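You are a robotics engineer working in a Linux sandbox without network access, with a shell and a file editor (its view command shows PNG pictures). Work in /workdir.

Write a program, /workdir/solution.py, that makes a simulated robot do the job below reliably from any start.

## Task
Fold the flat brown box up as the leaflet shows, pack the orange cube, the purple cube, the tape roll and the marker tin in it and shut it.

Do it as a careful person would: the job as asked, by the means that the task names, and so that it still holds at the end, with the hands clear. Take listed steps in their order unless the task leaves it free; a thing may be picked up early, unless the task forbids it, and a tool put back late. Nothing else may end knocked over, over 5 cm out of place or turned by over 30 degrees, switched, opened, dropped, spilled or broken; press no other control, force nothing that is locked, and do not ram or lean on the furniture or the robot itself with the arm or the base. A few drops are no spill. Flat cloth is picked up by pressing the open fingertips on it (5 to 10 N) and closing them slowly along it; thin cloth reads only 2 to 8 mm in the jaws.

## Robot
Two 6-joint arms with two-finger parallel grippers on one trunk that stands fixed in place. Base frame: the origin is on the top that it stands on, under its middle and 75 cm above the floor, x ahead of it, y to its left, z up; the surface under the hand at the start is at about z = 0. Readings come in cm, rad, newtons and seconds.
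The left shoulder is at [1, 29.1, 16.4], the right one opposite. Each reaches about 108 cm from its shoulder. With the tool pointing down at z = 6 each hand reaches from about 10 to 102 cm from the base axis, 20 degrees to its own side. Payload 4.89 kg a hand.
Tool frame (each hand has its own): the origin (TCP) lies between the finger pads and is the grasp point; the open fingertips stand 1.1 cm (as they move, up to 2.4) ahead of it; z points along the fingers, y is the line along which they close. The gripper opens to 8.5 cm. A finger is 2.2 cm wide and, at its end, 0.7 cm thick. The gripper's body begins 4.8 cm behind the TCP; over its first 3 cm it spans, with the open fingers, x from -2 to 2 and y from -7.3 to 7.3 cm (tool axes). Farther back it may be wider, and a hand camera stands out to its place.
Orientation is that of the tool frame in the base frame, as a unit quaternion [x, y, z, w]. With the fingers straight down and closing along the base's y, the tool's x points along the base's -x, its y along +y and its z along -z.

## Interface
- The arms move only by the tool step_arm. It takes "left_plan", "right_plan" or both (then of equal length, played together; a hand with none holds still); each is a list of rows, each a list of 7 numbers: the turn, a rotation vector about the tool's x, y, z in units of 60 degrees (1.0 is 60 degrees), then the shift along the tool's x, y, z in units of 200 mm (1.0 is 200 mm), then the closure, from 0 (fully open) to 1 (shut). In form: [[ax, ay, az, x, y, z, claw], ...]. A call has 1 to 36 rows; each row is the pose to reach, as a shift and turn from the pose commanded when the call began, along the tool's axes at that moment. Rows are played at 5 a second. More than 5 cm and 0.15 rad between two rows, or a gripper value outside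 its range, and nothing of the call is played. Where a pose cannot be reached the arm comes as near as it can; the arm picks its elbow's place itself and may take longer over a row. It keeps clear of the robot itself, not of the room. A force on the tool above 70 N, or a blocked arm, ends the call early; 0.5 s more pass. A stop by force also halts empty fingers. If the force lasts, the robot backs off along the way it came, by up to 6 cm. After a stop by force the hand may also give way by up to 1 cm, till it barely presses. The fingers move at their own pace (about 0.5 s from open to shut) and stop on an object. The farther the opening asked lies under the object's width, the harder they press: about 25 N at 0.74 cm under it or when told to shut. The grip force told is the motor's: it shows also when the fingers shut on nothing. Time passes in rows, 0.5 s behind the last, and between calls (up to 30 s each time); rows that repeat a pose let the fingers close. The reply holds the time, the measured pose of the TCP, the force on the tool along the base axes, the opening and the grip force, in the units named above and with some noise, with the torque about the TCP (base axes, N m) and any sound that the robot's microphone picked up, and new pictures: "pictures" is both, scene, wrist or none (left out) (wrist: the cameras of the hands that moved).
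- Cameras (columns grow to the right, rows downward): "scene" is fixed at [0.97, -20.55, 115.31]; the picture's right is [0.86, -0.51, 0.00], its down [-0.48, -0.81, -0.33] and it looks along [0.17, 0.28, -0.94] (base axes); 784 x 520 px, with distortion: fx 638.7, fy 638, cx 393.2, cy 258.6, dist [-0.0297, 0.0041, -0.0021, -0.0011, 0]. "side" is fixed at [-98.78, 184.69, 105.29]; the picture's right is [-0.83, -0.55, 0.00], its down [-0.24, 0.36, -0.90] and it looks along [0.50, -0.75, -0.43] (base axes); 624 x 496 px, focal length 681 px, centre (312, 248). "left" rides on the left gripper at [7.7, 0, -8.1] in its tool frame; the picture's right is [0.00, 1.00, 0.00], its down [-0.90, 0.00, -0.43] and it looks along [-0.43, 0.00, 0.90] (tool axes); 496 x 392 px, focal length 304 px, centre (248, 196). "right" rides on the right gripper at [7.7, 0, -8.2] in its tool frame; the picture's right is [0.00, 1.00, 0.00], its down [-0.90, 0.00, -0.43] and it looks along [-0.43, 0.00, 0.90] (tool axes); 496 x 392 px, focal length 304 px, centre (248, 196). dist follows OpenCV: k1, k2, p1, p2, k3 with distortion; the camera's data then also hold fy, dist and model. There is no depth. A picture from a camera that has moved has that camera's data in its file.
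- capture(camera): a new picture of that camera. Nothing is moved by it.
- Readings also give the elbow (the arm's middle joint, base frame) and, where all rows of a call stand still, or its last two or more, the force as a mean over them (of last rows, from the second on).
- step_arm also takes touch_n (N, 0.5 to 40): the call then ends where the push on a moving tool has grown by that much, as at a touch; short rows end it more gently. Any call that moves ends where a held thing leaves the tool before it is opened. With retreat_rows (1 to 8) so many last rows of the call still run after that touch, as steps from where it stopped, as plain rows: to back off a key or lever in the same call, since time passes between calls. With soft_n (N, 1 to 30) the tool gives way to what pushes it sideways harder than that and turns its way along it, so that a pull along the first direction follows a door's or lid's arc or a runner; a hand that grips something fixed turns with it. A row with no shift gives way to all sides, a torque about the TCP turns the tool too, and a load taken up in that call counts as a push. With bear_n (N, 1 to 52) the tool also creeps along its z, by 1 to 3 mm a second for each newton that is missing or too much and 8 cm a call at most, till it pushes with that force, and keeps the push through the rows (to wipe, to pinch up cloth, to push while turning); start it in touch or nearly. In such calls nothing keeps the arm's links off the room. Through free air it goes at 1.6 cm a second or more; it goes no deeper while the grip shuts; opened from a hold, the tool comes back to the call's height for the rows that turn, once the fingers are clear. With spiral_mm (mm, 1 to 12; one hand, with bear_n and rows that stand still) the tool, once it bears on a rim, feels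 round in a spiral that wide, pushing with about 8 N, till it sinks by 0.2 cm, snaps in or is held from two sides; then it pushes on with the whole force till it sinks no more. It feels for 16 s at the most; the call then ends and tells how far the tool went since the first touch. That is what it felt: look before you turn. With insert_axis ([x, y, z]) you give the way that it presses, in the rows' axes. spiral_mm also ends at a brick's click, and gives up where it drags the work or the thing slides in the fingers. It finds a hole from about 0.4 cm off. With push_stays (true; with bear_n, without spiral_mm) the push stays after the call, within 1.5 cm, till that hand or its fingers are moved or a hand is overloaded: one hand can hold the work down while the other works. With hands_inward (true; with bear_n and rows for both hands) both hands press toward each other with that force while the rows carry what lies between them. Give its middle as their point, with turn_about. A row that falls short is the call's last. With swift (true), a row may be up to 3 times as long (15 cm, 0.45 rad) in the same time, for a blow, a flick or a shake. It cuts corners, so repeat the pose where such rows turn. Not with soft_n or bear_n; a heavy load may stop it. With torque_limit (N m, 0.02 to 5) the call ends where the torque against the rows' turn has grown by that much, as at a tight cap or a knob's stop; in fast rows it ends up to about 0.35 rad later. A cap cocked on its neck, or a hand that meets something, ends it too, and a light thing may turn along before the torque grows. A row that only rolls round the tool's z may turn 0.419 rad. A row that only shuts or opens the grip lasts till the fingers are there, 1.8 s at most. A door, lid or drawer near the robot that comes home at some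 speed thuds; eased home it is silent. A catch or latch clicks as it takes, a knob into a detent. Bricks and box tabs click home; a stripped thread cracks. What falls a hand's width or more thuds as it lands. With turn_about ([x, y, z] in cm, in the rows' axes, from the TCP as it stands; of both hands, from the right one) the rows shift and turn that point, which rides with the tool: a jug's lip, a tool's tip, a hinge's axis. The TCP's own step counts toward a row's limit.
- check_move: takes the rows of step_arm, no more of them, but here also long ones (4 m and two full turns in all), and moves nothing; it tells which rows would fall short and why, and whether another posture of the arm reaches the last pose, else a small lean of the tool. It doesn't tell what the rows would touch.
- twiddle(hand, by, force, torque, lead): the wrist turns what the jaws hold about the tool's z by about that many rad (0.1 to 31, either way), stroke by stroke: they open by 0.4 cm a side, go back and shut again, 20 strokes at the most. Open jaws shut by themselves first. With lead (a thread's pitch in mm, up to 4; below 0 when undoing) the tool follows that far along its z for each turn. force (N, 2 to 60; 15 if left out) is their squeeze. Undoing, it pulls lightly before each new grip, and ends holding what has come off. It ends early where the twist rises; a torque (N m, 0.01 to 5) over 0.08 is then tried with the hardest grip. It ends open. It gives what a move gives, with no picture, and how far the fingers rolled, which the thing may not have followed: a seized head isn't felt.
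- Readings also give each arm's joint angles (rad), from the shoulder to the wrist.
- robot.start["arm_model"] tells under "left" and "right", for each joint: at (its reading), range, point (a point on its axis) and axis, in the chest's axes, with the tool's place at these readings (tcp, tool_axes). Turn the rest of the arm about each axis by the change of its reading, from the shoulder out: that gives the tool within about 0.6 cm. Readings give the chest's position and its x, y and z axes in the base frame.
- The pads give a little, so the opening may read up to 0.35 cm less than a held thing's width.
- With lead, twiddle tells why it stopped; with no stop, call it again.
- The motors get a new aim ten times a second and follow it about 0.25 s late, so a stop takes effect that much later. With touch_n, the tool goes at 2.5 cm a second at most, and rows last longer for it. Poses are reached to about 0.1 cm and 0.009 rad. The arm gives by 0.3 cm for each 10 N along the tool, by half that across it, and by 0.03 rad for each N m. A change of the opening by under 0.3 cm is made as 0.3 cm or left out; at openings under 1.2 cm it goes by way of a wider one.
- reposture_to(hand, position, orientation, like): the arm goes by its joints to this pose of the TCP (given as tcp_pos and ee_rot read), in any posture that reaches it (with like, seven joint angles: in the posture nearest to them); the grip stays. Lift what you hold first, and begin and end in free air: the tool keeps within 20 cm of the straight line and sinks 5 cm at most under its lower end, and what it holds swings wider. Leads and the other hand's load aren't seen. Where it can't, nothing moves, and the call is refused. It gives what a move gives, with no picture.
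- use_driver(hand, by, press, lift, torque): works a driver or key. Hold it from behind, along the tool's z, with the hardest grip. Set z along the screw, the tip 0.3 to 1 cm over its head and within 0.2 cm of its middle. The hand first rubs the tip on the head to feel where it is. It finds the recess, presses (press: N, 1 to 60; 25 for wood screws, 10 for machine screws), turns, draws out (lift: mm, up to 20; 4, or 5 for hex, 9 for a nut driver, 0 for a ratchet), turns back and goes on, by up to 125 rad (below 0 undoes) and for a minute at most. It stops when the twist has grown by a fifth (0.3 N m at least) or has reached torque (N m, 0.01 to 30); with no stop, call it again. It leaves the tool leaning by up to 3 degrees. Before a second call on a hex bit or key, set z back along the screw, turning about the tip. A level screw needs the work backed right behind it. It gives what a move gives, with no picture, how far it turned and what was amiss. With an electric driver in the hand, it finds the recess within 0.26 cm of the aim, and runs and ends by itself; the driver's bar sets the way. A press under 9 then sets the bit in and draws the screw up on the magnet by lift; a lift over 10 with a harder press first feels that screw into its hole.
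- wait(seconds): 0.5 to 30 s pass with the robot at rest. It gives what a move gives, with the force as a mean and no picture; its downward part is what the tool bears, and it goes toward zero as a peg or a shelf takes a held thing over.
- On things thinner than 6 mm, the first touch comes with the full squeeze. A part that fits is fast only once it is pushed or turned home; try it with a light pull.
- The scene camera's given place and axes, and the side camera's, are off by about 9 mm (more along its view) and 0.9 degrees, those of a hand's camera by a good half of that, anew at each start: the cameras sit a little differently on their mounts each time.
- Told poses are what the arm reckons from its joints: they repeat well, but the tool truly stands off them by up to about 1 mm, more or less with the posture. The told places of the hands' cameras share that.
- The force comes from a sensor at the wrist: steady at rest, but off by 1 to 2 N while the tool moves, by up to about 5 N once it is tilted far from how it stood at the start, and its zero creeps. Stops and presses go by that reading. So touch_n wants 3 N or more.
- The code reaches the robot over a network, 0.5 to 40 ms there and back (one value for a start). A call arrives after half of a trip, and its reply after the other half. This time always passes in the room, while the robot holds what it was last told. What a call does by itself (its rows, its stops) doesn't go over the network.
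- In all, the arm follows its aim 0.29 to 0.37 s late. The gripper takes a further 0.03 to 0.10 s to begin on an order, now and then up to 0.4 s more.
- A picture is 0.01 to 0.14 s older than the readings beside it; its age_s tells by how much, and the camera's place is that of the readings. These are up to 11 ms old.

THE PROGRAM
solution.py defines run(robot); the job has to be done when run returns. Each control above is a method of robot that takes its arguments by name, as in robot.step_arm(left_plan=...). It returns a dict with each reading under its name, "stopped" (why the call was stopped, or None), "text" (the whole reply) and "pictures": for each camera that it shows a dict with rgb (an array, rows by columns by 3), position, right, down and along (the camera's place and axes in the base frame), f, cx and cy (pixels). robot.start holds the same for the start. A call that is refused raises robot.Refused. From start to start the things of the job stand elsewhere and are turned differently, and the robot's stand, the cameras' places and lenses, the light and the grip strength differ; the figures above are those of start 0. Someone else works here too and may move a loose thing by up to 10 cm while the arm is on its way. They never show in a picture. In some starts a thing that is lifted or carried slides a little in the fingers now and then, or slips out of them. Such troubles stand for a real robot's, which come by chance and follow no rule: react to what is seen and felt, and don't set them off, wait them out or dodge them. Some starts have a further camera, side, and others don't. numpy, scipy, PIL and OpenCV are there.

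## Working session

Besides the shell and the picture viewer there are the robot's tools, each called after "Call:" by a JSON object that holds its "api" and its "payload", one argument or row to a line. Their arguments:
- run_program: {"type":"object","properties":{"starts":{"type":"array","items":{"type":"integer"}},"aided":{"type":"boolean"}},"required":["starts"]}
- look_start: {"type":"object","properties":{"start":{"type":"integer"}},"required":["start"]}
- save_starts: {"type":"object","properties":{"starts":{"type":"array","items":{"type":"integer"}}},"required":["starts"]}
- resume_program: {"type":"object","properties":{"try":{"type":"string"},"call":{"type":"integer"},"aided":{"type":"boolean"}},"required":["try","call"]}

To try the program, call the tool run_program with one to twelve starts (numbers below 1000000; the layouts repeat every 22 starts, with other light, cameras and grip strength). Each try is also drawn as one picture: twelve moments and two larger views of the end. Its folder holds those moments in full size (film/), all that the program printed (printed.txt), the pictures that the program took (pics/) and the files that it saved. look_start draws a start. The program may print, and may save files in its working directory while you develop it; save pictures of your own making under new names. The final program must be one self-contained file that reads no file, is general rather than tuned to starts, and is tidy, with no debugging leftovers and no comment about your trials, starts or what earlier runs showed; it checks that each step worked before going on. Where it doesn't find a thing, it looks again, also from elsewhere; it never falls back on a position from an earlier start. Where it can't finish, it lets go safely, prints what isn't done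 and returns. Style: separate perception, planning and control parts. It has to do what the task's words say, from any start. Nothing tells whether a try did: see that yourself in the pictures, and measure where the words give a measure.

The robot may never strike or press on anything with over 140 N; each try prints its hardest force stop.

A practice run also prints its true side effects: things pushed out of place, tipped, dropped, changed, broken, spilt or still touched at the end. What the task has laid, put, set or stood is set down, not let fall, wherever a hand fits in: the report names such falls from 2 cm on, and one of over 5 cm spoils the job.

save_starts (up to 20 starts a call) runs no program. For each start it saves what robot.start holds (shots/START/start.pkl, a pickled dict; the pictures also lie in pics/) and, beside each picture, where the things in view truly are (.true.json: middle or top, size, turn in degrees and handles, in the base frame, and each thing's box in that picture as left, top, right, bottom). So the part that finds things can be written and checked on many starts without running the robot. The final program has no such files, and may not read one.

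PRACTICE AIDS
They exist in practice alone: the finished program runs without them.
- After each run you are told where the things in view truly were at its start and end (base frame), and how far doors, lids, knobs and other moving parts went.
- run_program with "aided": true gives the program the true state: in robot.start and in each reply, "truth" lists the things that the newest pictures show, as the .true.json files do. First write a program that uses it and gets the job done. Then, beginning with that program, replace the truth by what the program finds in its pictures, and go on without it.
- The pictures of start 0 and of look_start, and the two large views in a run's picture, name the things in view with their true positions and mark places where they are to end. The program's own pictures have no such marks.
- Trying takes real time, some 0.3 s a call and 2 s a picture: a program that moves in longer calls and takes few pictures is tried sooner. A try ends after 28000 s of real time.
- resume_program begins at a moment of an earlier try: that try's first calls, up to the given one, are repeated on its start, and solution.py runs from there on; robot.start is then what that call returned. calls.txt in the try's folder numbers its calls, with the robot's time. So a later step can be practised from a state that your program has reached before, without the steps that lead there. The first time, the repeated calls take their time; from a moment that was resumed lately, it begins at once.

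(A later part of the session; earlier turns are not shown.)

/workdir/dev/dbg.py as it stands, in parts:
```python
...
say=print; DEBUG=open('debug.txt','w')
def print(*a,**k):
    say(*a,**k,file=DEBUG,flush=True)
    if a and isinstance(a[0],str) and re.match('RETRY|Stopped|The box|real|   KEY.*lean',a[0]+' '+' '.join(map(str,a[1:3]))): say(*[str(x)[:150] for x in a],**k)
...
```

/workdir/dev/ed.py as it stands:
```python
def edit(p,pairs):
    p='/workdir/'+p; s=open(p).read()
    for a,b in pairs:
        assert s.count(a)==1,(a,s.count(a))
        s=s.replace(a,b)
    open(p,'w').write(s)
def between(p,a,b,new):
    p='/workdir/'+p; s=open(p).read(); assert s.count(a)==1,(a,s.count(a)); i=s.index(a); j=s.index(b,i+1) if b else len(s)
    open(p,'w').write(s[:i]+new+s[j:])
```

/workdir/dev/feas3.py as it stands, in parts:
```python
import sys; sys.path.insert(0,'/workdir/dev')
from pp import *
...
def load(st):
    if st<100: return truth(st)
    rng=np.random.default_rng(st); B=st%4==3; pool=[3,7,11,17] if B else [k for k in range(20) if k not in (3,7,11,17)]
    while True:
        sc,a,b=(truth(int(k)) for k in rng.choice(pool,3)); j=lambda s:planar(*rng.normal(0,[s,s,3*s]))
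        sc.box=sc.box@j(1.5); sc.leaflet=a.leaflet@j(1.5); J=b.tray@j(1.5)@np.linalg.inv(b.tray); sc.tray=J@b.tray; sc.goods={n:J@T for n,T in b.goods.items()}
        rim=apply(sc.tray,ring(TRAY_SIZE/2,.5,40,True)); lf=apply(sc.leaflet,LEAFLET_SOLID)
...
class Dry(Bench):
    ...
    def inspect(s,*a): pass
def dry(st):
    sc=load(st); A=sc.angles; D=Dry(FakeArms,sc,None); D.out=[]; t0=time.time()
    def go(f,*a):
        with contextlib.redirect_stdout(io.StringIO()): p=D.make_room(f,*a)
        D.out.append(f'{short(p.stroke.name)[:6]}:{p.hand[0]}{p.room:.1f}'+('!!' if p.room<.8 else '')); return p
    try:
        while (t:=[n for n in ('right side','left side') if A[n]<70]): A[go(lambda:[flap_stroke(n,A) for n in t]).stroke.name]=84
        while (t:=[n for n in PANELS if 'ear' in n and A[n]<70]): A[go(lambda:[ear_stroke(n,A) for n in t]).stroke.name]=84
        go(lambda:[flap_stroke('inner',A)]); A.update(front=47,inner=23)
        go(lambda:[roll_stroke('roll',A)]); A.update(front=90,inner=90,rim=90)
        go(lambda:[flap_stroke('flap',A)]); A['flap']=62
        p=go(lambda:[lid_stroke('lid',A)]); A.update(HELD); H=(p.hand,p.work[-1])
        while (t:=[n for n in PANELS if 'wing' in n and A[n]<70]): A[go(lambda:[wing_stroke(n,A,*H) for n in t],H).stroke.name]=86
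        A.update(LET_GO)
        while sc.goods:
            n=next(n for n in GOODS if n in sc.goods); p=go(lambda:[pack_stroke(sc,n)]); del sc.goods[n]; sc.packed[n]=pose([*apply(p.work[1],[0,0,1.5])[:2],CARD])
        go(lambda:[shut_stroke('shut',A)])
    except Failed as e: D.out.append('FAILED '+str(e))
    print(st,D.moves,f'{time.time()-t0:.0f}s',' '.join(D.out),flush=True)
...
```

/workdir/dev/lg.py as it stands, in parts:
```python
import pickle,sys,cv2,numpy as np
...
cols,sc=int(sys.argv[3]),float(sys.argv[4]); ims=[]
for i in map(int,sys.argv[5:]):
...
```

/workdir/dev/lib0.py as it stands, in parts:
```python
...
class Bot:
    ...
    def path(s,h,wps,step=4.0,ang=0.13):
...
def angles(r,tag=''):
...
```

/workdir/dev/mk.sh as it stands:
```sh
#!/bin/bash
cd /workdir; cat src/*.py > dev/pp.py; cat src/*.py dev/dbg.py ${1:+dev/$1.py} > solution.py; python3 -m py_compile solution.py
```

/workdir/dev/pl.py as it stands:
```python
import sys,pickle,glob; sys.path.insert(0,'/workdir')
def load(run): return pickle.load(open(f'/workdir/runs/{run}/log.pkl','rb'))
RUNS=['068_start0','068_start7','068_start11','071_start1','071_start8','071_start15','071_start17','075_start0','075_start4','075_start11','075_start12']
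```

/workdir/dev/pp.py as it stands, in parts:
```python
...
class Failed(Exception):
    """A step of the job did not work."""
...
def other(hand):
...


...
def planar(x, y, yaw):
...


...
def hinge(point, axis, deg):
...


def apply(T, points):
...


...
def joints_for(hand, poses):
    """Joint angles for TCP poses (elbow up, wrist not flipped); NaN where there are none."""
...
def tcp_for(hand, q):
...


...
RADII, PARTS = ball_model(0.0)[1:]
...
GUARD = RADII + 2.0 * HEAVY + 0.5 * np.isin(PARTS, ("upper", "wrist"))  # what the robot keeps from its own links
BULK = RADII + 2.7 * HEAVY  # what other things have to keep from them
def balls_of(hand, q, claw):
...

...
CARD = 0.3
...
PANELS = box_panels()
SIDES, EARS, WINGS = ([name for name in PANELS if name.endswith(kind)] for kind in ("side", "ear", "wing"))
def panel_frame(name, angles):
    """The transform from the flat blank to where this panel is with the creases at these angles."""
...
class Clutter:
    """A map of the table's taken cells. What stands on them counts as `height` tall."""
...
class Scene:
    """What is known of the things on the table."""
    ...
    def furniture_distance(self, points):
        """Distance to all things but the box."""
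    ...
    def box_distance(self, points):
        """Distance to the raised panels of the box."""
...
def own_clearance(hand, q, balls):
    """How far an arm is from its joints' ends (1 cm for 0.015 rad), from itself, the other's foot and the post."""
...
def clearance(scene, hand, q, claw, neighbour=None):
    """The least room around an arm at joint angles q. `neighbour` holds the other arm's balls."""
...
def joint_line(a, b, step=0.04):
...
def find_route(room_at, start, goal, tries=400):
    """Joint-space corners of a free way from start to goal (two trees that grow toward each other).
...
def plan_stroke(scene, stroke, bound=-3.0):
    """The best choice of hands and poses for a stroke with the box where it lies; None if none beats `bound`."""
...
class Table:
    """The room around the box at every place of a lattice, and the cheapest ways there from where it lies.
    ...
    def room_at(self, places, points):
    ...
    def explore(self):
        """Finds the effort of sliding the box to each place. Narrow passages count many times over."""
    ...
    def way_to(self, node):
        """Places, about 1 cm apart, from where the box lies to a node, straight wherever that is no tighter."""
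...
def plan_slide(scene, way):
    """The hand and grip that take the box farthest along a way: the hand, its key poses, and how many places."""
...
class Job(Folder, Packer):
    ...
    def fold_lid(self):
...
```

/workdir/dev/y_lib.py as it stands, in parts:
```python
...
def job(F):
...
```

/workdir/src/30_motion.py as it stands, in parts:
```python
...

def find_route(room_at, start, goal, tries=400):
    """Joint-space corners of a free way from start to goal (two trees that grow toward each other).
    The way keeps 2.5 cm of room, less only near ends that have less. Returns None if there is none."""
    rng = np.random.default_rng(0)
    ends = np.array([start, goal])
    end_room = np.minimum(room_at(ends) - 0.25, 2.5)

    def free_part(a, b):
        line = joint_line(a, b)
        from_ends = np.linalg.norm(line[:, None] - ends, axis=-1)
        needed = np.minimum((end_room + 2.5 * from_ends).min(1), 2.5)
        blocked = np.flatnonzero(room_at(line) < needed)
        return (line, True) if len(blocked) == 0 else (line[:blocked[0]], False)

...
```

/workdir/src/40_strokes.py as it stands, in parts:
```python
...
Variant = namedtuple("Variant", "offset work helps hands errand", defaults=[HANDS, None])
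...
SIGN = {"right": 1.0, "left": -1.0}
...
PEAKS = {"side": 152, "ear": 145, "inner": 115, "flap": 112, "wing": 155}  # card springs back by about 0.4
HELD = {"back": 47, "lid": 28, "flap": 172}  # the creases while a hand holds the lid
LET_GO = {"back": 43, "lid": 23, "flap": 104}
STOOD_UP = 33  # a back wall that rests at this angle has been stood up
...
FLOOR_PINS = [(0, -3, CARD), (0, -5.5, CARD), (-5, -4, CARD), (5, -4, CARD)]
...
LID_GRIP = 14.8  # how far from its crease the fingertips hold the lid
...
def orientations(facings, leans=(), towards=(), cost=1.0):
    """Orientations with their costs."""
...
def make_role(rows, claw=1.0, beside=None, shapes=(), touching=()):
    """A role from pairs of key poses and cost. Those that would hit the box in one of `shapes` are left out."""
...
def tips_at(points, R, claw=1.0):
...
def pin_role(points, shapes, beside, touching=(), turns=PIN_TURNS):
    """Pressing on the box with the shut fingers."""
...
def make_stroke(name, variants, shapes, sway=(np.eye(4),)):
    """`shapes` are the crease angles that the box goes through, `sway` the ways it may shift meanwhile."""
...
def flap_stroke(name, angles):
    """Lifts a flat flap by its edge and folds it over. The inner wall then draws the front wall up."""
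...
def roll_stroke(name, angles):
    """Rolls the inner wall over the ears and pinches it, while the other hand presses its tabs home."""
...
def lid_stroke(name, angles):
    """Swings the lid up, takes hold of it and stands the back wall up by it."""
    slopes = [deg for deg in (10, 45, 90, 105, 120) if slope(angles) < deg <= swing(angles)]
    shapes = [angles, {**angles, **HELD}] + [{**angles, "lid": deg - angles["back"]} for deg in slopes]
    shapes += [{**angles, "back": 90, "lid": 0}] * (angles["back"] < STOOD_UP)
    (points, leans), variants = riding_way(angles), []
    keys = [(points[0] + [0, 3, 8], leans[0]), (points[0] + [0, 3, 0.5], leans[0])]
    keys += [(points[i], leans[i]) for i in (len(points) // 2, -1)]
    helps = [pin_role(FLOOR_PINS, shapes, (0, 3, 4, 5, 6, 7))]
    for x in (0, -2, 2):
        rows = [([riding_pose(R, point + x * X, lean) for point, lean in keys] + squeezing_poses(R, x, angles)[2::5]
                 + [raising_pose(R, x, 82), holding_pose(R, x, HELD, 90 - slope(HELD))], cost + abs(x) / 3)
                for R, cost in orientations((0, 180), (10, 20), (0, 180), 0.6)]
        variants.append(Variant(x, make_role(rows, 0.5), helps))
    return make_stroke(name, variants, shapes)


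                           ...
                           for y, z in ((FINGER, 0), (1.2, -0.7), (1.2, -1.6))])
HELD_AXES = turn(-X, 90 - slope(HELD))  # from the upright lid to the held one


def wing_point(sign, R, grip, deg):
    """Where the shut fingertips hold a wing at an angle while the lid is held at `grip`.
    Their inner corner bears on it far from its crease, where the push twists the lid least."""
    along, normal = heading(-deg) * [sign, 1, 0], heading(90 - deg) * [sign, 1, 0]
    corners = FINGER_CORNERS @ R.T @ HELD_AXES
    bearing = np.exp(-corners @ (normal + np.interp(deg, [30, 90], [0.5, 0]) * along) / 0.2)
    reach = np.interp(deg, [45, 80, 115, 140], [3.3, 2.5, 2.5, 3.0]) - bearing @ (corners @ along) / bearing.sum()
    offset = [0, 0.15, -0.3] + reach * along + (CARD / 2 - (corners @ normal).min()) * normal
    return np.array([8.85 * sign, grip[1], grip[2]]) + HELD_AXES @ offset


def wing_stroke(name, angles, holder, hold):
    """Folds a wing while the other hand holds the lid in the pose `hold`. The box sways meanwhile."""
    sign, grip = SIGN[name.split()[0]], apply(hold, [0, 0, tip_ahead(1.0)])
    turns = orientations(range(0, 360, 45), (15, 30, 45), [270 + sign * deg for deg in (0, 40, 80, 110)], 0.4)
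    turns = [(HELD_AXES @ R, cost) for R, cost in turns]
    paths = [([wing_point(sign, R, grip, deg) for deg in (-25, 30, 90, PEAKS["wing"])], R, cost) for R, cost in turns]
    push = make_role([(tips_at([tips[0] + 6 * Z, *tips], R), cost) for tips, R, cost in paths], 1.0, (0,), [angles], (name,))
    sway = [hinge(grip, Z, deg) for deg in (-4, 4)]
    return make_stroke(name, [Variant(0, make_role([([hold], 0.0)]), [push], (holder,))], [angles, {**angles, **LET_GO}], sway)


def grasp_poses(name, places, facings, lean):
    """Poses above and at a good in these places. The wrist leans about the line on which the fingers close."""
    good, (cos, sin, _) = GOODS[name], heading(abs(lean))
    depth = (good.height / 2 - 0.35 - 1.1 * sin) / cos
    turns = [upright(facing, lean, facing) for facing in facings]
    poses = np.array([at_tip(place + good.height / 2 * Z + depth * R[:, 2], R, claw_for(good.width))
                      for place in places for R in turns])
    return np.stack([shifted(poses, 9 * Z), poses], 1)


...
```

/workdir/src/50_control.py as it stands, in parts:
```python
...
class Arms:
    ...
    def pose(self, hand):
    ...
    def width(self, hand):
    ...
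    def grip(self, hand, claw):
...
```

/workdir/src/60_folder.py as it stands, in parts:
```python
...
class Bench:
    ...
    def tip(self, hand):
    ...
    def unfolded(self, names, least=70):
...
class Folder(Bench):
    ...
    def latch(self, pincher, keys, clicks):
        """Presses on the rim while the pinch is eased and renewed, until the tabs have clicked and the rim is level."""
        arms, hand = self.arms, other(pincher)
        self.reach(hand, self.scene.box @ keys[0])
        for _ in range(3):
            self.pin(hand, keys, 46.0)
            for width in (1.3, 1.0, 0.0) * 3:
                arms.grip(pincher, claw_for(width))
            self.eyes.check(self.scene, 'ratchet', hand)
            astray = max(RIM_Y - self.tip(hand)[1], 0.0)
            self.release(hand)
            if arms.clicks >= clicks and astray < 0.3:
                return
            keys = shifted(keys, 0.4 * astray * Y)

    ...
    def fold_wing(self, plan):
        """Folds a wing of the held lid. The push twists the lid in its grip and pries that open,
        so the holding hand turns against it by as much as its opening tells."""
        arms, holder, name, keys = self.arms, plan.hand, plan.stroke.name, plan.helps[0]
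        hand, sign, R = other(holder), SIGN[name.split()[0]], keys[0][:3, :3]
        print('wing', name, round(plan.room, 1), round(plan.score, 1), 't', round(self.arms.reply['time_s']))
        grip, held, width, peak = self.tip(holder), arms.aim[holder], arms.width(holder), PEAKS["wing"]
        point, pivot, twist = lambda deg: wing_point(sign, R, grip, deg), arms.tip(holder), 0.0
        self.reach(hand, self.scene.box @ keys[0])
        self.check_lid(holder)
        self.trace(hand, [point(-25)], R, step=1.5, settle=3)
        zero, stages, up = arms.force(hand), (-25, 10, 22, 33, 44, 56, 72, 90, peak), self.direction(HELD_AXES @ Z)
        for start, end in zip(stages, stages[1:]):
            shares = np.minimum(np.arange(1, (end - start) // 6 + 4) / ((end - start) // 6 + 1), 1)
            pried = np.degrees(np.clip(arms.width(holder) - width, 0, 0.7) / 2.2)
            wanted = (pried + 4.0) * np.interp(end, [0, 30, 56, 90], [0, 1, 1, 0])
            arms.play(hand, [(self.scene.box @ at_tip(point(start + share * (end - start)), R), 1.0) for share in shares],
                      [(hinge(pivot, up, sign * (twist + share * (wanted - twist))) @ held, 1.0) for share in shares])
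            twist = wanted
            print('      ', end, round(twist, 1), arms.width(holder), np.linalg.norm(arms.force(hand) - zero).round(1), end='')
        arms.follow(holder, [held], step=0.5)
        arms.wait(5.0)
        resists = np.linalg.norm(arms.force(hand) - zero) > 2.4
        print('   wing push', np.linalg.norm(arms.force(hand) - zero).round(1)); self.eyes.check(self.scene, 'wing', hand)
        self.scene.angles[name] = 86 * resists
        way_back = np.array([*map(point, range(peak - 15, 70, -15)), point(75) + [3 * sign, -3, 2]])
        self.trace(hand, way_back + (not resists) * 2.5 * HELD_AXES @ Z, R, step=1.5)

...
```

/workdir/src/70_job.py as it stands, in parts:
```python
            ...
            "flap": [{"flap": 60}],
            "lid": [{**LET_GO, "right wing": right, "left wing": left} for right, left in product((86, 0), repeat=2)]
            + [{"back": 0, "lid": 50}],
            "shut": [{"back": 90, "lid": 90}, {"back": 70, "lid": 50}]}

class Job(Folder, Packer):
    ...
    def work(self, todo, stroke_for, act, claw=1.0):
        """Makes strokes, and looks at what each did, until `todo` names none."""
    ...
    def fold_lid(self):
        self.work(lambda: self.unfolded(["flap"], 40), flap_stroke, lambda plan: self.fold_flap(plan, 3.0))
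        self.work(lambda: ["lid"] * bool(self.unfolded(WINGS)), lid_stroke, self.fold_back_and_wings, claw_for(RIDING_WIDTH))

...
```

```bash
cd /workdir; cat > dev/tmp.py <<'E'
import sys; sys.path.insert(0,'/workdir/dev')
from ed import *
edit('src/40_strokes.py',[
('''    """Swings the lid up, takes hold of it and stands the back wall up by it."""
''','''    """Swings the lid up, takes hold of it and stands the back wall up by it. A lid that has to be taken
    once more is taken in a way that lets the other hand fold the named wing on the spot."""
'''),
("""    shapes += [{**angles, "back": 90, "lid": 0}] * (angles["back"] < STOOD_UP)
""",""),
("""    helps = [pin_role(FLOOR_PINS, shapes, (0, 3, 4, 5, 6, 7))]
""","""    helps = [pin_role(FLOOR_PINS, shapes, (0, 3, 4, 5, 6, 7))]
    if angles["back"] < STOOD_UP:
        shapes.append({**angles, "back": 90, "lid": 0})
    else:
        helps.append(wing_role(name, {**angles, **HELD}))
"""),
])
between('src/40_strokes.py','def wing_stroke(name, angles, holder, hold):','def grasp_poses(','''def wing_role(name, angles):
    sign = SIGN[name.split()[0]]
    turns = orientations(range(0, 360, 45), (15, 30, 45), [270 + sign * deg for deg in (0, 40, 80, 110)], 0.4)
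    turns = [(HELD_AXES @ R, cost) for R, cost in turns]
    paths = [([wing_point(sign, R, deg) for deg in (-25, 30, 90, PEAKS["wing"])], R, cost) for R, cost in turns]
    rows = [(tips_at([tips[0] + 6 * Z, *tips], R), cost) for tips, R, cost in paths]
    return make_role(rows, 1.0, (-1,), [angles], (name,))


def wing_stroke(name, angles, holder, hold):
    """Folds a wing while the other hand holds the lid in the pose `hold`. The box sways meanwhile."""
    variant = Variant(0, make_role([([hold], 0.0)]), [wing_role(name, angles)], (holder,))
    return make_stroke(name, [variant], [angles, {**angles, **LET_GO}], [hinge(HELD_GRIP, Z, deg) for deg in (-4, 4)])


''')
edit('src/40_strokes.py',[
("""def wing_point(sign, R, grip, deg):
    \"\"\"Where the shut fingertips hold a wing at an angle while the lid is held at `grip`.
""","""def wing_point(sign, R, deg):
    \"\"\"Where the shut fingertips hold a wing of the held lid at an angle.
"""),
("""    offset = [0, 0.15, -0.3] + reach""","""    offset = [8.85 * sign, 0.15, -0.3] + reach"""),
("""    return np.array([8.85 * sign, grip[1], grip[2]]) + HELD_AXES @ offset""","""    return HELD_GRIP + HELD_AXES @ offset"""),
("""  # from the upright lid to the held one
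""","""  # from the upright lid to the held one
HELD_GRIP = apply(panel_frame("lid", HELD), [0, 15 + LID_GRIP, CARD])
""")])
edit('src/60_folder.py',[
("""        grip, held, width, peak = self.tip(holder), arms.aim[holder], arms.width(holder), PEAKS["wing"]
        point, pivot, twist = lambda deg: wing_point(sign, R, grip, deg), arms.tip(holder), 0.0
""","""        held, width, peak = arms.aim[holder], arms.width(holder), PEAKS["wing"]
        point, pivot, twist = lambda deg: wing_point(sign, R, deg), arms.tip(holder), 0.0
""")])
edit('src/70_job.py',[
("""            "lid": [{**LET_GO, "right wing": right, "left wing": left} for right, left in product((86, 0), repeat=2)]
            + [{"back": 0, "lid": 50}],
""","""            **dict.fromkeys(WINGS, [{**LET_GO, **dict(zip(WINGS, pair))} for pair in product((86, 0), repeat=2)]
                            + [{"back": 0, "lid": 50}]),
"""),
("""lambda: ["lid"] * bool(self.unfolded(WINGS)), lid_stroke""","""lambda: self.unfolded(WINGS), lid_stroke""")])
edit('dev/feas3.py',[
("""        p=go(lambda:[lid_stroke('lid',A)]); A.update(HELD); H=(p.hand,p.work[-1])
        while (t:=[n for n in PANELS if 'wing' in n and A[n]<70]): A[go(lambda:[wing_stroke(n,A,*H) for n in t],H).stroke.name]=86
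        A.update(LET_GO)
""","""        for _ in range(3):
            if not (t:=[n for n in WINGS if A[n]<70]): break
            p=go(lambda:[lid_stroke(n,A) for n in t]); D.out[-1]='LID-'+D.out[-1]; A.update(HELD); H=(p.hand,p.work[-1])
            try:
                while (t:=[n for n in WINGS if A[n]<70]): A[go(lambda:[wing_stroke(n,A,*H) for n in t],H).stroke.name]=86
            except Failed: D.out.append('REGRIP')
            A.update(LET_GO)
"""),
("""    try:
        while (t:=[n for n in ('right side'""","""    try:
        if LATE: A.update(dict.fromkeys(SIDES+EARS,84),front=90,inner=90,rim=90,flap=62); sc.box=planar(*LATE)
        while (t:=[n for n in ('right side'"""),
("""        go(lambda:[flap_stroke('inner',A)]); A.update(front=47,inner=23)
        go(lambda:[roll_stroke('roll',A)]); A.update(front=90,inner=90,rim=90)
        go(lambda:[flap_stroke('flap',A)]); A['flap']=62
""","""        if not LATE:
          go(lambda:[flap_stroke('inner',A)]); A.update(front=47,inner=23)
          go(lambda:[roll_stroke('roll',A)]); A.update(front=90,inner=90,rim=90)
          go(lambda:[flap_stroke('flap',A)]); A['flap']=62
"""),("def dry(st):","def dry(st,LATE=None):")])
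E
python3 dev/tmp.py; bash dev/mk.sh; cd dev; OMP_NUM_THREADS=1 python3 -c "
from feas3 import *
dry(15,(14,15,65))" & OMP_NUM_THREADS=1 python3 -c "
from feas3 import *
dry(8,(23,5,70))"; wait; cd ..; python3 dev/lg.py 081_start11 | tr ' ' '\n' | sed -n 55,80p | tr '\n' ' '; grep -n "plan lid" -B4 runs/081_start11/printed.txt | head -8 | cut -c1-120
```

```text
8 2 72s >(28,-11,15) LID-Rwing:l3.0 tow(29,-10,20) Lwing:l2.1 REGRIP LID-Rwing:l2.2 Rwing:l2.2 orange:r2.5 purple:l2.5 tape r:l1.2 marker:l2.4 shut:l1.7
15 3 102s >(6,15,75) LID-Rwing:l1.0 Lwing:l0.9 REGRIP >(9,18,-95) LID-Rwing:l2.2 Rwing:l2.2 orange:l2.5 purple:r2.4 tape r:l2.2 marker:r2.2 >(10,16,-60) shut:r1.5
54:confirm_box/l 55:confirm_box/r 56:inspect/r 57:confirm_box/l 58:inspect/l 59:confirm_box/l 60:confirm_box/r 61:check/l 62:check/l 63:check/l 64:check/l 65:check/r 66:check/r 67:inspect/l 68:confirm_box/l 69:confirm_box/r 70:check/l 71:check/l 72:check/l 73:check/l 74:check/r 75:inspect/l 76:confirm_box/l 77:inspect/l 78:confirm_box/l 79:confirm_box/r 191-   view left 0.76 0
192-   fit 1.0 0.99 137.0 {}
193-     = find_box True call 315 log 58 ([25.0, -21.0], 10)
194-      T find_box err=(0.0, -0.1, 0, 0)
195:plan lid left 2.3 2.0 off 0 z [ 0.  -0.2 -1. ] t 754
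--
220-   view left 0.78 0
221-   fit 0.99 0.97 124.5 {'back': 42, 'lid': 24, 'flap': 104, 'right wing': 84, 'left wing': 10}
```

```bash
cd /workdir; cat > dev/xr.py <<'E'
def go(job):
    fw=job.fold_wing; n=[0]
    def once(plan):
        n[0]+=1
        if n[0]==2: raise Failed('forced')
        fw(plan)
    job.fold_wing=once
    job.fold_lid(); say('done')
E
python3 dev/res.py 081_start9 64 xr; bash dev/mk.sh state
```

```text
resume at call 324 confirm_box
```

Call:
{"api": "resume_program", "payload": {
  "try": "081_start9",
  "call": 324,
  "aided": true
}}

```text
start 9: the program ran to its end; ended at 1372 s after 243 calls; force stops 0; side effects: none; picture: runs/083_start9/film.png
truly, at the start (base frame, cm): flat brown box middle [10.7, 21.8, 0.2], turned -11.0 degrees; orange cube middle [-0.6, -24.9, 2.1], turned 85.0 degrees; flat brown box inside top [10.7, 22.0, 0.3], turned -11.0 degrees; purple cube middle [1.3, -15.7, 2.1], turned 73.0 degrees; tape roll middle [9.7, -27.0, 1.4], turned 78.0 degrees; marker tin middle [11.6, -17.8, 1.9], turned 78.0 degrees; mailer box lid middle [74.0, 0.3, 7.5], turned to -0.0 degrees (shut 0.0, open 125.0); tracker power switch middle [44.5, -60.0, 5.1], turned to -7.0 degrees (shut -7.0, open 7.0); large mailer box middle [77.2, 0.2, 4.1], turned -91.0 degrees; log key middle [44.5, -65.0, 4.8], slid to -0.0 (shut 0.0, open 0.5); flat box leaflet middle [40.9, 11.4, 13.3], turned -97.0 degrees; calibration key middle [44.5, -70.0, 4.8], slid to -0.0 (shut 0.0, open 0.5); blue marker box middle [66.5, -52.0, 3.4], turned -102.0 degrees; record key middle [44.5, -75.0, 4.8], slid to -0.0 (shut 0.0, open 0.5); test lamp switch middle [41.7, -46.1, 3.0], turned to 7.0 degrees (shut -7.0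, open 7.0); violet test lamp middle [43.6, -43.6, 4.2], turned 142.0 degrees
truly, at the end (base frame, cm): flat brown box middle [6.0, 16.9, 0.2], turned -100.0 degrees; orange cube middle [-0.6, -24.9, 2.1], turned 85.0 degrees; flat brown box inside top [6.2, 16.9, 0.3], turned -100.0 degrees; purple cube middle [1.3, -15.7, 2.1], turned 73.0 degrees; tape roll middle [9.7, -27.0, 1.4], turned 78.0 degrees; marker tin middle [11.6, -17.8, 1.9], turned 78.0 degrees; flat brown box wall top middle [-3.4, 18.6, 5.2], turned to 83.9 degrees (shut 90.0, open 0.0); flat brown box inner wall middle [-3.0, 18.5, 2.8], turned to 95.3 degrees (shut 90.0, open 0.0); flat brown box left side middle [7.7, 26.2, 2.7], turned to 88.9 degrees (shut 90.0, open 0.0); flat brown box front wall middle [-3.7, 18.7, 2.7], turned to 89.5 degrees (shut 90.0, open 0.0); flat brown box right side middle [4.4, 7.6, 2.7], turned to 89.6 degrees (shut 90.0, open 0.0); flat brown box left back ear middle [17.0, 21.7, 2.7], turned to 83.2 degrees (shut 90.0, open 0.0); flat brown box right back ear middle [14.5, 8.6, 2.7], turned to 85.3 degrees (shut 90.0, open 0.0); flat brown box right lid wing middle [25.0, 4.3, 9.7], turned to 86.4 degrees (shut 90.0, open 0.0); flat brown box back wall middle [18.1, 14.7, 1.1], turned to 22.1 degrees (shut 90.0, open 0.0); flat brown box lid flap middle [33.2, 12.0, 15.0], turned to 104.0 degrees (shut 90.0, open 0.0)
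truly, parts that move: mailer box lid turns from 0 (shut) to 125 (open) degrees: -0 at the start, -0 to -0 on the way, -0 at the end; tracker power switch turns from -7 (shut) to 7 (open) degrees: -7 at the start, -7 to -7 on the way, -7 at the end; log key slides from 0 (shut) to 5 (open) mm: -0 at the start, -0 to -0 on the way, -0 at the end; calibration key slides from 0 (shut) to 5 (open) mm: -0 at the start, -0 to -0 on the way, -0 at the end; record key slides from 0 (shut) to 5 (open) mm: -0 at the start, -0 to -0 on the way, -0 at the end; test lamp switch turns from -7 (shut) to 7 (open) degrees: 7 at the start, 7 to 7 on the way, 7 at the end; flat brown box wall top turns from 90 (shut) to 0 (open) degrees: 90.3 at the start, 83.9 to 90.3 on the way, 83.9 at the end; flat brown box lid flap turns from 90 (shut) to 0 (open) degrees: 59.6 at the start, 59.5 to 172 on the way, 104 at the end
RETRY forced
RETRY the left hand has no free way to its work
RETRY the lid is not between the fingers
RETRY the left hand has no free way to its work
RETRY the lid is not between the fingers
FAILED left wing: the lid is not between the fingers
real 590.5267627239227
```

```bash
cd /workdir; cut -c1-260 runs/083_start9/debug.txt
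```

```text
  move to [ 6. 15.] 75.0 for right wing 1.0
   confirm 1.0 0.99 25.5 0.15 0.1
      T confirm_box LBE=82.9 Lside=89.8 RBE=85.0 Rside=89.3 err=(0.0, -0.1, 0, 0) front=89.4 inner=88.9 rim=90.3
   view left 0.77 0
   fit 1.0 0.99 128.5 {}
     = find_box True call 335 log 1 ([6.1, 14.8], 75)
      T find_box err=(-0.2, -0.1, 0, 0) inner=90.9 rim=88.2
plan right wing left 1.2 0.3 off 0 z [ 0.2 -0.2 -1. ] t 819
   confirm 0.99 0.99 71.5 0.15 0.1
      T confirm_box err=(-0.2, 0.1, 0, 0) flap=59.5
   press [-4.8 -8.1 38.2] [-0.9 -3.9 39.4] [-0.01 -0.01  0.  ]
   pin [-0.  -3.   0.7] [ 0.   0.4 -0.9] [-0.9 -3.9 39.4]
   bears True [-0.06 -0.27 -1.08]
   on [-0.1 30.5 -0.5] F [0.7 2.1 1. ] w 6.49 call 348
      T on err=(-0.2, 0.1, 0, 0) flap=84.8 lid=-8.9
   ridden [ 0.1  3.5 17.1] F [0.2 0.1 0.1] w 6.44 call 350
      T ridden err=(-0.2, 0.1, 0, 0) flap=59.5 lid=110.4
   press [ 1.4 -0.4 25.2] [ 1.3 -0.2 25.4] [0. 0. 0.]
   grip 0.85 30.3
   back up [ 0.1  9.9 20.1] F [-1.2  7.5 -4.3] w 0.97 call 364
      T back up RFE=89.6 back=90.5 err=(-0.2, 0.1, 0, 0) flap=171.5 lid=-2.6
   held [ 0.1 17.2 18.3] F [ 0.  -0.5 -0.4] w 0.85 call 368
      T held LBE=86.1 err=(-0.2, -0.1, 0, 0) lid=26.5
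  move to [15.  8.] 35.0 for right wing 2.3
wing right wing 2.3 1.4 t 908
       10 1.3 0.85 5.0       22 2.9 0.92 7.5       33 5.8 0.97 7.0       44 7.1 0.97 6.9       56 7.1 0.97 7.5       72 3.8 0.85 6.2       90 0.0 0.85 7.7       155 0.0 0.85 5.8   wing push 4.7
   wing [ 6.6 14.8 18.6] F [ 4.9 -2.4  3.1] w 0.0 call 384
      T wing Rwing=147.6 back=46.9 err=(0.3, -0.3, 1, 0)
  move to [19. 23.] 100.0 for left wing 1.7
RETRY forced
   view left 0.77 0
   fit 1.0 0.97 103.5 {'back': 42, 'lid': 24, 'flap': 104, 'right wing': 86, 'left wing': 2}
     = find_box True call 393 log 9 ([19.0, 22.9], 99)
      T find_box Rwing=86.7 back=43.3 err=(-0.1, -0.2, 0, 0) flap=104.2 lid=22.3
  move to [11. 18.] -100.0 for left wing 2.2
   confirm 1.0 0.99 27.5 0.03 0.2
      T confirm_box err=(-0.0, -0.2, 0, 0)
   view left 0.8 0
   fit 1.0 0.98 75.5 {}
     = find_box True call 404 log 11 ([11.1, 18.0], -100)
      T find_box back=41.1 err=(0.0, 0.1, 0, 0) lid=19.8
plan left wing right 2.2 1.6 off 0 z [ 0.  -0.3 -1. ] t 1033
   confirm 1.0 0.99 109.5 0.06 0.3
      T confirm_box err=(-0.1, 0.1, 0, 0)
   press [-3.7 10.5 39.4] [-1.   3.7 39.9] [0.   0.01 0.  ]
   pin [ 5.  -4.   0.3] [ 0.  0. -1.] [-1.   3.7 39.9]
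   bears False [ 0.   -0.6  -0.15]
   on [-0.  17.8 19.6] F [-0.3  0.8  1.3] w 6.39 call 417
      T on LFE=89.6 err=(-0.1, 0.1, 0, 0) lid=23.1
   ridden [-0.   9.5 23.5] F [-0.4  0.6  1.8] w 6.39 call 419
      T ridden RBE=87.5 back=56.2 err=(-0.1, 0.1, 0, 0) lid=35.1
   press [ 0.6  0.2 23.7] [ 0.2  1.1 26.6] [0. 0. 0.]
   grip 0.53 37.5
   held [ 0.  17.1 18.3] F [0.3 0.5 4.3] w 0.53 call 433
      T held RBE=85.5 err=(-0.1, 0.1, 0, 0) flap=172.0 lid=65.7
wing left wing 2.2 1.6 t 1087
RETRY the left hand has no free way to its work
   view left 0.79 0
   fit 1.0 0.98 82.5 {'back': 33, 'lid': 10, 'flap': 104, 'right wing': 89, 'left wing': 3}
     = find_box True call 439 log 17 ([11.2, 18.0], -100)
      T find_box LBE=83.4 back=27.0 err=(-0.0, 0.2, 0, 0) flap=104.1 lid=16.7
  move to [ 7. 17.] -95.0 for left wing 1.8
   confirm 1.0 1.0 31.0 0.13 0.0
      T confirm_box err=(-0.1, 0.2, 0, 0)
   view left 0.82 0
   fit 1.0 0.97 82.5 {}
     = find_box True call 448 log 19 ([7.2, 16.9], -95)
      T find_box err=(-0.1, 0.1, 0, 0) inner=93.3 lid=14.9 rim=85.9
plan left wing right 1.8 1.2 off 0 z [-0.2 -0.2 -1. ] t 1136
   confirm 1.0 0.99 74.5 0.08 0.6
      T confirm_box err=(-0.1, 0.2, 0, 0)
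   press [-3.1 11.3 39.1] [ 0.2  3.7 39.5] [-0.01  0.    0.  ]
   pin [ 5.  -4.   0.3] [ 0.  0. -1.] [ 0.2  3.7 39.5]
   bears False [-0.   -0.6  -0.15]
   on [ 0.  21.3 17.2] F [-0.6  0.8  2.2] w 6.44 call 461
      T on err=(-0.1, 0.2, 0, 0) flap=123.3 lid=18.9
   ridden [ 0.   9.1 23.8] F [-1.1  0.3  2.4] w 6.39 call 463
      T ridden err=(-0.1, 0.2, 0, 0) flap=104.1 lid=16.8
   press [ 0.3 -2.7 26. ] [-1.3  1.  24.1] [ 0.   -0.01  0.  ]
   grip 0.0 32.3
RETRY the lid is not between the fingers
   view right 0.74 0
   fit 1.0 0.95 84.0 {'back': 27, 'lid': 17, 'flap': 104, 'right wing': 83, 'left wing': 3}
     = find_box True call 481 log 24 ([7.2, 17.0], -96)
      T find_box err=(-0.2, 0.0, -1, 0)
plan left wing right 2.4 1.8 off 0 z [ 0.  -0.2 -1. ] t 1195
   confirm 1.0 0.99 87.5 0.14 0.3
      T confirm_box err=(-0.1, 0.1, 0, 0)
   press [ 1.5  9.9 41.1] [-0.8  4.7 38.9] [0.01 0.01 0.01]
   pin [-4.9 -4.   0.6] [-0.3  0.3 -0.9] [-0.8  4.7 38.9]
   bears False [ 0.   -0.6  -0.15]
   on [ 0.  23.  15.4] F [0.1 1.1 1.1] w 6.39 call 496
      T on err=(-0.1, 0.1, 0, 0) lid=21.5
   ridden [ 0.  10.1 23. ] F [-0.2  0.9  2.2] w 6.39 call 498
      T ridden LBE=86.2 err=(-0.1, 0.1, 0, 0) lid=40.8
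   press [ 0.4 -2.1 23.1] [ 1.5  0.3 24.1] [ 0.   -0.01  0.  ]
   grip 0.53 39.4
   back up [ 0.1  9.6 20.1] F [-0.1  4.2  5.8] w 0.99 call 512
      T back up err=(-0.1, 0.2, 0, 0) flap=158.6 lid=61.7
   held [-0.  17.1 18.3] F [-0.3  0.8  3.4] w 0.53 call 516
      T held LBE=83.4 err=(-0.1, 0.2, 0, 0) flap=172.0 lid=68.9
  move to [11. 17.] -100.0 for left wing 1.5
wing left wing 1.5 0.6 t 1280
RETRY the left hand has no free way to its work
   view right 0.81 0
   fit 1.0 0.97 96.5 {'back': 22, 'lid': 18, 'flap': 104, 'right wing': 88, 'left wing': 4}
     = find_box True call 523 log 31 ([9.0, 17.1], -100)
      T find_box err=(0.1, 0.1, 0, 0) flap=104.1 lid=16.5
  move to [ 6. 17.] -100.0 for left wing 2.7
   confirm 1.0 1.0 31.0 0.14 0.1
      T confirm_box back=21.8 err=(-0.1, 0.1, 0, 0)
   view left 0.81 0
   fit 1.0 0.98 86.0 {}
     = find_box True call 532 log 33 ([6.2, 17.0], -100)
      T find_box err=(-0.1, 0.1, 0, 0) inner=95.2 rim=83.9
plan left wing right 2.7 2.1 off 0 z [ 0.  -0.2 -1. ] t 1308
   confirm 1.0 0.99 104.5 0.1 0.1
      T confirm_box err=(0.0, 0.1, 0, 0)
   press [ 1.1  9.1 39. ] [ 2.2  3.8 38.9] [0.   0.01 0.01]
   pin [-5.  -4.   0.6] [-0.3  0.3 -0.9] [ 2.2  3.8 38.9]
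   bears False [-0.   -0.6  -0.15]
   on [-0.  23.  15.4] F [-0.6  1.3  1.4] w 6.44 call 546
      T on err=(-0.0, 0.2, 0, 0) flap=125.8 lid=22.4
   ridden [ 0.  10.1 23.1] F [-0.9  1.3  2. ] w 6.44 call 548
      T ridden err=(-0.0, 0.2, 0, 0) flap=104.1 lid=16.9
   press [ 0.3 -2.4 23.4] [-1.6  0.9 24.6] [ 0.01 -0.01  0.  ]
   grip 0.0 29.3
RETRY the lid is not between the fingers
   view right 0.84 0
   fit 1.0 0.97 96.5 {'back': 21, 'lid': 20, 'flap': 104, 'right wing': 77, 'left wing': 0}
     = find_box True call 566 log 38 ([6.1, 17.0], -101)
      T find_box err=(-0.1, 0.1, -1, 0)
real 590.5267627239227
```

```bash
cd /workdir; python3 dev/lg.py 083_start9; cd dev; cat > r1.py <<'E'
from c3 import *
def scene_of(e): return Scene(e['box'],{**Scene().angles,**e['angles']},e['leaflet'],e['tray'],Clutter(e['clutter'],9.0),dict(e['goods']),dict(e['packed']))
def joints(e,h): return np.delete(e['reply'][h+'_joint angles'],2)
def why(sc,hand,q,claw,nb):
    b=balls_of(hand,q,claw); m=b[3:]
    f=lambda v:(round(float(v.min()),1),str(PARTS[3:][v.argmin()]))
    d=np.linalg.norm(b[:,None]-nb,axis=-1)-GUARD[:,None]-GUARD; i,j=np.unravel_index(d.argmin(),d.shape)
    return dict(own=own_clearance(hand,q,b).round(1),box=f(sc.box_distance(m)-BULK[3:]),furn=f(sc.furniture_distance(m)-BULK[3:]),nb=(d.min().round(1),str(PARTS[i]),str(PARTS[j])))
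if __name__=='__main__':
    L=load('083_start9'); e=L[16]; sc=scene_of(e); r=e['reply']; hold=np.linalg.inv(sc.box)@pose(r['right_tcp_pos'],Rotation.from_quat(r['right_ee_rot']).as_matrix())
    p=plan_stroke(sc,wing_stroke('left wing',sc.angles,'right',hold)); g=joints_for('left',sc.box@p.helps[0][0]); q=joints(e,'left'); nb=balls_of('right',joints(e,'right'),.94)
    print(q,g,joints(e,'right'),p.room); print(why(sc,'left',q,1,nb)); print(why(sc,'left',g,1,nb))
    room=lambda q:clearance(sc,'left',q,1.,nb); print(room(joint_line(q,g,.1)))
    for n in (400,1500): t=time.time(); w=find_route(room,q,g,n); print(w and len(w),time.time()-t)
    L=load('081_start9'); e=L[68]; sc=scene_of(e); t=Table(sc); t.explore(); way=t.way_to((0,52,39)); hand,keys,count,claw=plan_slide(sc,way); print(hand,count,len(way),keys[0][:3,3],keys[0][:3,2])
    g=joints_for(hand,sc.box@keys[0]); nb=balls_of(other(hand),joints(e,other(hand)),1.); print(joints(e,hand),g,why(sc,hand,g,claw,nb),why(sc,hand,joints(e,hand),claw,nb))
E
OMP_NUM_THREADS=1 python3 r1.py
```

```text
0:confirm_box/l 1:inspect/l 2:confirm_box/l 3:confirm_box/r 4:check/l 5:check/l 6:check/l 7:check/l 8:check/r 9:inspect/l 10:confirm_box/r 11:inspect/l 12:confirm_box/l 13:confirm_box/r 14:check/r 15:check/r 16:check/r 17:inspect/l 18:confirm_box/l 19:inspect/l 20:confirm_box/l 21:confirm_box/r 22:check/r 23:check/r 24:inspect/r 25:confirm_box/l 26:confirm_box/r 27:check/r 28:check/r 29:check/r 30:check/r 31:inspect/r 32:confirm_box/l 33:inspect/l 34:confirm_box/l 35:confirm_box/r 36:check/r 37:check/r 38:inspect/r
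[ 1.07 -0.46  2.58  2.13  1.57  0.11] [-0.26 -0.68  2.29  1.61  1.21 -1.18] [ 0.88  0.33  1.53  1.74  1.35 -0.53] 2.2194534193827513
{'own': np.float64(6.0), 'box': (4.7, 'pad'), 'furn': (23.9, 'hand'), 'nb': (np.float64(12.7), 'wrist', 'hand')}
{'own': np.float64(13.0), 'box': (2.6, 'pad'), 'furn': (10.7, 'pad'), 'nb': (np.float64(4.6), 'hand', 'hand')}
[ 4.67  5.3   5.08  4.49  3.74  1.48 -0.49 -1.66 -2.43 -1.23 -1.79 -1.15 -1.07  0.37  2.58]
None 2.9484970569610596
None 11.832440614700317
right 6 6 [-9.4  -4.   12.36] [ 0.  0. -1.]
[ 0.8   0.1   1.31  1.41  1.57 -2.  ] [1.17 0.2  1.95 2.15 1.57 1.17] {'own': np.float64(8.3), 'box': (5.2, 'pad'), 'furn': (7.6, 'shoulder'), 'nb': (np.float64(16.5), 'hand', 'base')} {'own': np.float64(11.9), 'box': (30.0, 'shoulder'), 'furn': (5.0, 'shoulder'), 'nb': (np.float64(28.6), 'wrist', 'wrist')}
```

```bash
cd /workdir; cat > dev/tmp.py <<'E'
import sys; sys.path.insert(0,'/workdir/dev')
from ed import *
edit('src/30_motion.py',[
("def find_route(room_at, start, goal, tries=400):","def find_route(room_at, start, goal, margin, tries=400):"),
("The way keeps 2.5 cm of room, less only","The way keeps `margin` of room, less only"),
("room_at(ends) - 0.25, 2.5)","room_at(ends) - 0.25, margin)"),
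(".min(1), 2.5)",".min(1), margin)")])
E
python3 dev/tmp.py; bash dev/mk.sh; cd dev; cat > r2.py <<'E'
from r1 import *
L=load('083_start9')
for idx in (16,30):
    e=L[idx]; sc=scene_of(e); r=e['reply']; hold=np.linalg.inv(sc.box)@pose(r['right_tcp_pos'],Rotation.from_quat(r['right_ee_rot']).as_matrix())
    p=plan_stroke(sc,wing_stroke('left wing',sc.angles,'right',hold)); g=joints_for('left',sc.box@p.helps[0][0]); q=joints(e,'left'); nb=balls_of('right',joints(e,'right'),.94)
    room=lambda q:clearance(sc,'left',q,1.,nb)
    print(q,g)
    for m in (2.5,1.8,1.2,.8): t=time.time(); w=find_route(room,q,g,m); print(m,w and len(w),time.time()-t)
    if w:
        for k in w: print(k,tcp_for('left',k)[:3,3],why(sc,'left',k,1,nb))
E
OMP_NUM_THREADS=1 python3 r2.py | sed 's/np.float64//g' | cut -c1-200
```

```text
[ 1.07 -0.46  2.58  2.13  1.57  0.11] [-0.26 -0.68  2.29  1.61  1.21 -1.18]
2.5 None 2.444567918777466
1.8 13 0.3040280342102051
1.2 16 0.33948302268981934
0.8 15 0.35190343856811523
[ 1.07 -0.46  2.58  2.13  1.57  0.11] [ 6.2  14.05  9.68] {'own': (6.0), 'box': (4.7, 'pad'), 'furn': (23.9, 'hand'), 'nb': ((12.7), 'wrist', 'hand')}
[ 0.93 -0.45  2.56  2.06  1.55  0.08] [ 8.98 14.46  9.99] {'own': (5.9), 'box': (5.5, 'shoulder'), 'furn': (22.8, 'pad'), 'nb': ((9.3), 'wrist', 'hand')}
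[ 0.82 -0.47  2.53  1.98  1.52  0.02] [11.25 15.   10.92] {'own': (5.8), 'box': (4.7, 'shoulder'), 'furn': (21.4, 'hand'), 'nb': ((6.4), 'wrist', 'hand')}
[ 0.71 -0.49  2.51  1.91  1.5  -0.05] [13.4  15.75 11.91] {'own': (5.8), 'box': (4.1, 'shoulder'), 'furn': (20.1, 'hand'), 'nb': ((3.8), 'wrist', 'hand')}
[ 0.56 -0.57  2.46  1.77  1.47 -0.22] [15.7  17.38 14.52] {'own': (5.9), 'box': (3.3, 'shoulder'), 'furn': (19.2, 'hand'), 'nb': ((2.2), 'hand', 'hand')}
[ 0.52 -0.62  2.44  1.71  1.47 -0.33] [15.85 18.13 16.06] {'own': (5.9), 'box': (3.2, 'shoulder'), 'furn': (19.7, 'hand'), 'nb': ((2.5), 'hand', 'hand')}
[ 0.44 -0.76  2.4   1.6   1.47 -0.41] [16.4  19.67 20.19] {'own': (6.7), 'box': (2.9, 'shoulder'), 'furn': (22.0, 'hand'), 'nb': ((2.7), 'hand', 'hand')}
[ 0.32 -0.76  2.37  1.63  1.44 -0.52] [19.96 19.97 21.65] {'own': (8.3), 'box': (2.5, 'shoulder'), 'furn': (19.8, 'pad'), 'nb': ((1.2), 'hand', 'hand')}
[ 0.21 -0.76  2.35  1.66  1.42 -0.64] [23.52 20.81 23.19] {'own': (9.9), 'box': (2.4, 'shoulder'), 'furn': (17.5, 'pad'), 'nb': ((2.0), 'hand', 'hand')}
[ 0.09 -0.75  2.33  1.69  1.39 -0.75] [27.01 22.21 24.8 ] {'own': (11.7), 'box': (2.1, 'pad'), 'furn': (15.4, 'pad'), 'nb': ((2.0), 'hand', 'hand')}
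[-0.02 -0.75  2.3   1.72  1.36 -0.86] [30.33 24.14 26.48] {'own': (13.3), 'box': (2.2, 'pad'), 'furn': (13.6, 'pad'), 'nb': ((2.7), 'link', 'hand')}
[-0.15 -0.73  2.29  1.75  1.32 -1.  ] [33.53 26.54 27.42] {'own': (13.5), 'box': (2.7, 'shoulder'), 'furn': (11.5, 'pad'), 'nb': ((4.3), 'hand', 'hand')}
[-0.21 -0.71  2.29  1.64  1.18 -1.11] [32.99 24.61 26.66] {'own': (13.9), 'box': (2.7, 'shoulder'), 'furn': (11.4, 'pad'), 'nb': ((3.0), 'link', 'hand')}
[-0.23 -0.67  2.3   1.62  1.22 -1.14] [32.81 25.93 24.66] {'own': (13.2), 'box': (2.0, 'pad'), 'furn': (10.8, 'pad'), 'nb': ((4.1), 'hand', 'hand')}
[-0.26 -0.68  2.29  1.61  1.21 -1.18] [33.22 26.51 25.15] {'own': (13.0), 'box': (2.6, 'pad'), 'furn': (10.7, 'pad'), 'nb': ((4.6), 'hand', 'hand')}
[ 1.46 -0.43  2.56  1.88  1.92  1.42] [-0.41 -0.3   2.13  0.99  1.18  1.78]
2.5 None 2.618058204650879
1.8 25 1.1554274559020996
1.2 21 0.9179658889770508
0.8 16 0.7611870765686035
[ 1.46 -0.43  2.56  1.88  1.92  1.42] [ 3.   21.67  9.97] {'own': (6.1), 'box': (4.9, 'pad'), 'furn': (26.2, 'hand'), 'nb': ((11.6), 'wrist', 'hand')}
[ 1.31 -0.4   2.53  1.8   1.87  1.52] [ 4.66 22.17  9.84] {'own': (5.6), 'box': (4.3, 'pad'), 'furn': (26.5, 'hand'), 'nb': ((9.8), 'wrist', 'hand')}
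[ 1.17 -0.44  2.45  1.66  1.79  1.65] [ 5.87 21.76 12.53] {'own': (6.0), 'box': (6.5, 'shoulder'), 'furn': (27.5, 'pad'), 'nb': ((10.2), 'wrist', 'hand')}
[ 1.02 -0.48  2.38  1.52  1.72  1.78] [ 6.99 21.6  15.54] {'own': (6.6), 'box': (5.4, 'shoulder'), 'furn': (26.4, 'hand'), 'nb': ((8.0), 'hand', 'hand')}
[ 0.87 -0.51  2.3   1.37  1.64  1.92] [ 7.92 21.62 18.8 ] {'own': (6.2), 'box': (4.1, 'shoulder'), 'furn': (25.9, 'hand'), 'nb': ((4.1), 'wrist', 'wrist')}
[ 0.72 -0.55  2.23  1.23  1.57  2.05] [ 8.62 21.72 22.27] {'own': (5.6), 'box': (3.2, 'shoulder'), 'furn': (26.1, 'hand'), 'nb': ((1.9), 'wrist', 'wrist')}
[ 0.43 -0.64  2.08  0.8   1.43  2.32] [ 5.47 23.69 30.38] {'own': (3.9), 'box': (2.4, 'shoulder'), 'furn': (26.7, 'shoulder'), 'nb': ((3.5), 'wrist', 'wrist')}
[ 0.44 -0.66  2.08  0.65  1.44  2.32] [ 1.84 25.65 31.59] {'own': (1.6), 'box': (2.4, 'shoulder'), 'furn': (26.7, 'shoulder'), 'nb': ((4.7), 'wrist', 'wrist')}
[ 0.33 -0.64  2.06  0.73  1.47  2.29] [ 6.17 25.18 31.33] {'own': (3.2), 'box': (2.6, 'shoulder'), 'furn': (26.0, 'shoulder'), 'nb': ((3.2), 'wrist', 'wrist')}
[ 0.2  -0.6   2.02  0.8   1.53  2.27] [11.74 26.16 31.71] {'own': (5.4), 'box': (2.6, 'shoulder'), 'furn': (25.3, 'shoulder'), 'nb': ((2.7), 'wrist', 'wrist')}
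[ 0.08 -0.57  1.99  0.88  1.59  2.25] [17.14 28.25 32.27] {'own': (8.2), 'box': (2.6, 'shoulder'), 'furn': (22.9, 'hand'), 'nb': ((1.3), 'hand', 'hand')}
[-0.05 -0.53  1.95  0.96  1.66  2.24] [22.16 31.42 33.02] {'own': (10.4), 'box': (2.6, 'shoulder'), 'furn': (19.4, 'hand'), 'nb': ((3.5), 'hand', 'wrist')}
[-0.04 -0.44  1.97  1.08  1.6   2.19] [26.01 29.98 30.27] {'own': (11.0), 'box': (2.6, 'shoulder'), 'furn': (15.1, 'hand'), 'nb': ((3.7), 'link', 'hand')}
[-0.16 -0.39  2.02  1.05  1.46  2.05] [26.45 29.01 27.72] {'own': (10.2), 'box': (2.6, 'shoulder'), 'furn': (12.7, 'hand'), 'nb': ((2.3), 'link', 'hand')}
[-0.29 -0.35  2.08  1.02  1.32  1.92] [27.5  28.09 25.87] {'own': (8.5), 'box': (2.6, 'shoulder'), 'furn': (10.5, 'hand'), 'nb': ((1.8), 'link', 'hand')}
[-0.41 -0.3   2.13  0.99  1.18  1.78] [29.27 27.48 24.59] {'own': (8.1), 'box': (2.4, 'pad'), 'furn': (8.4, 'hand'), 'nb': ((2.6), 'link', 'hand')}
```

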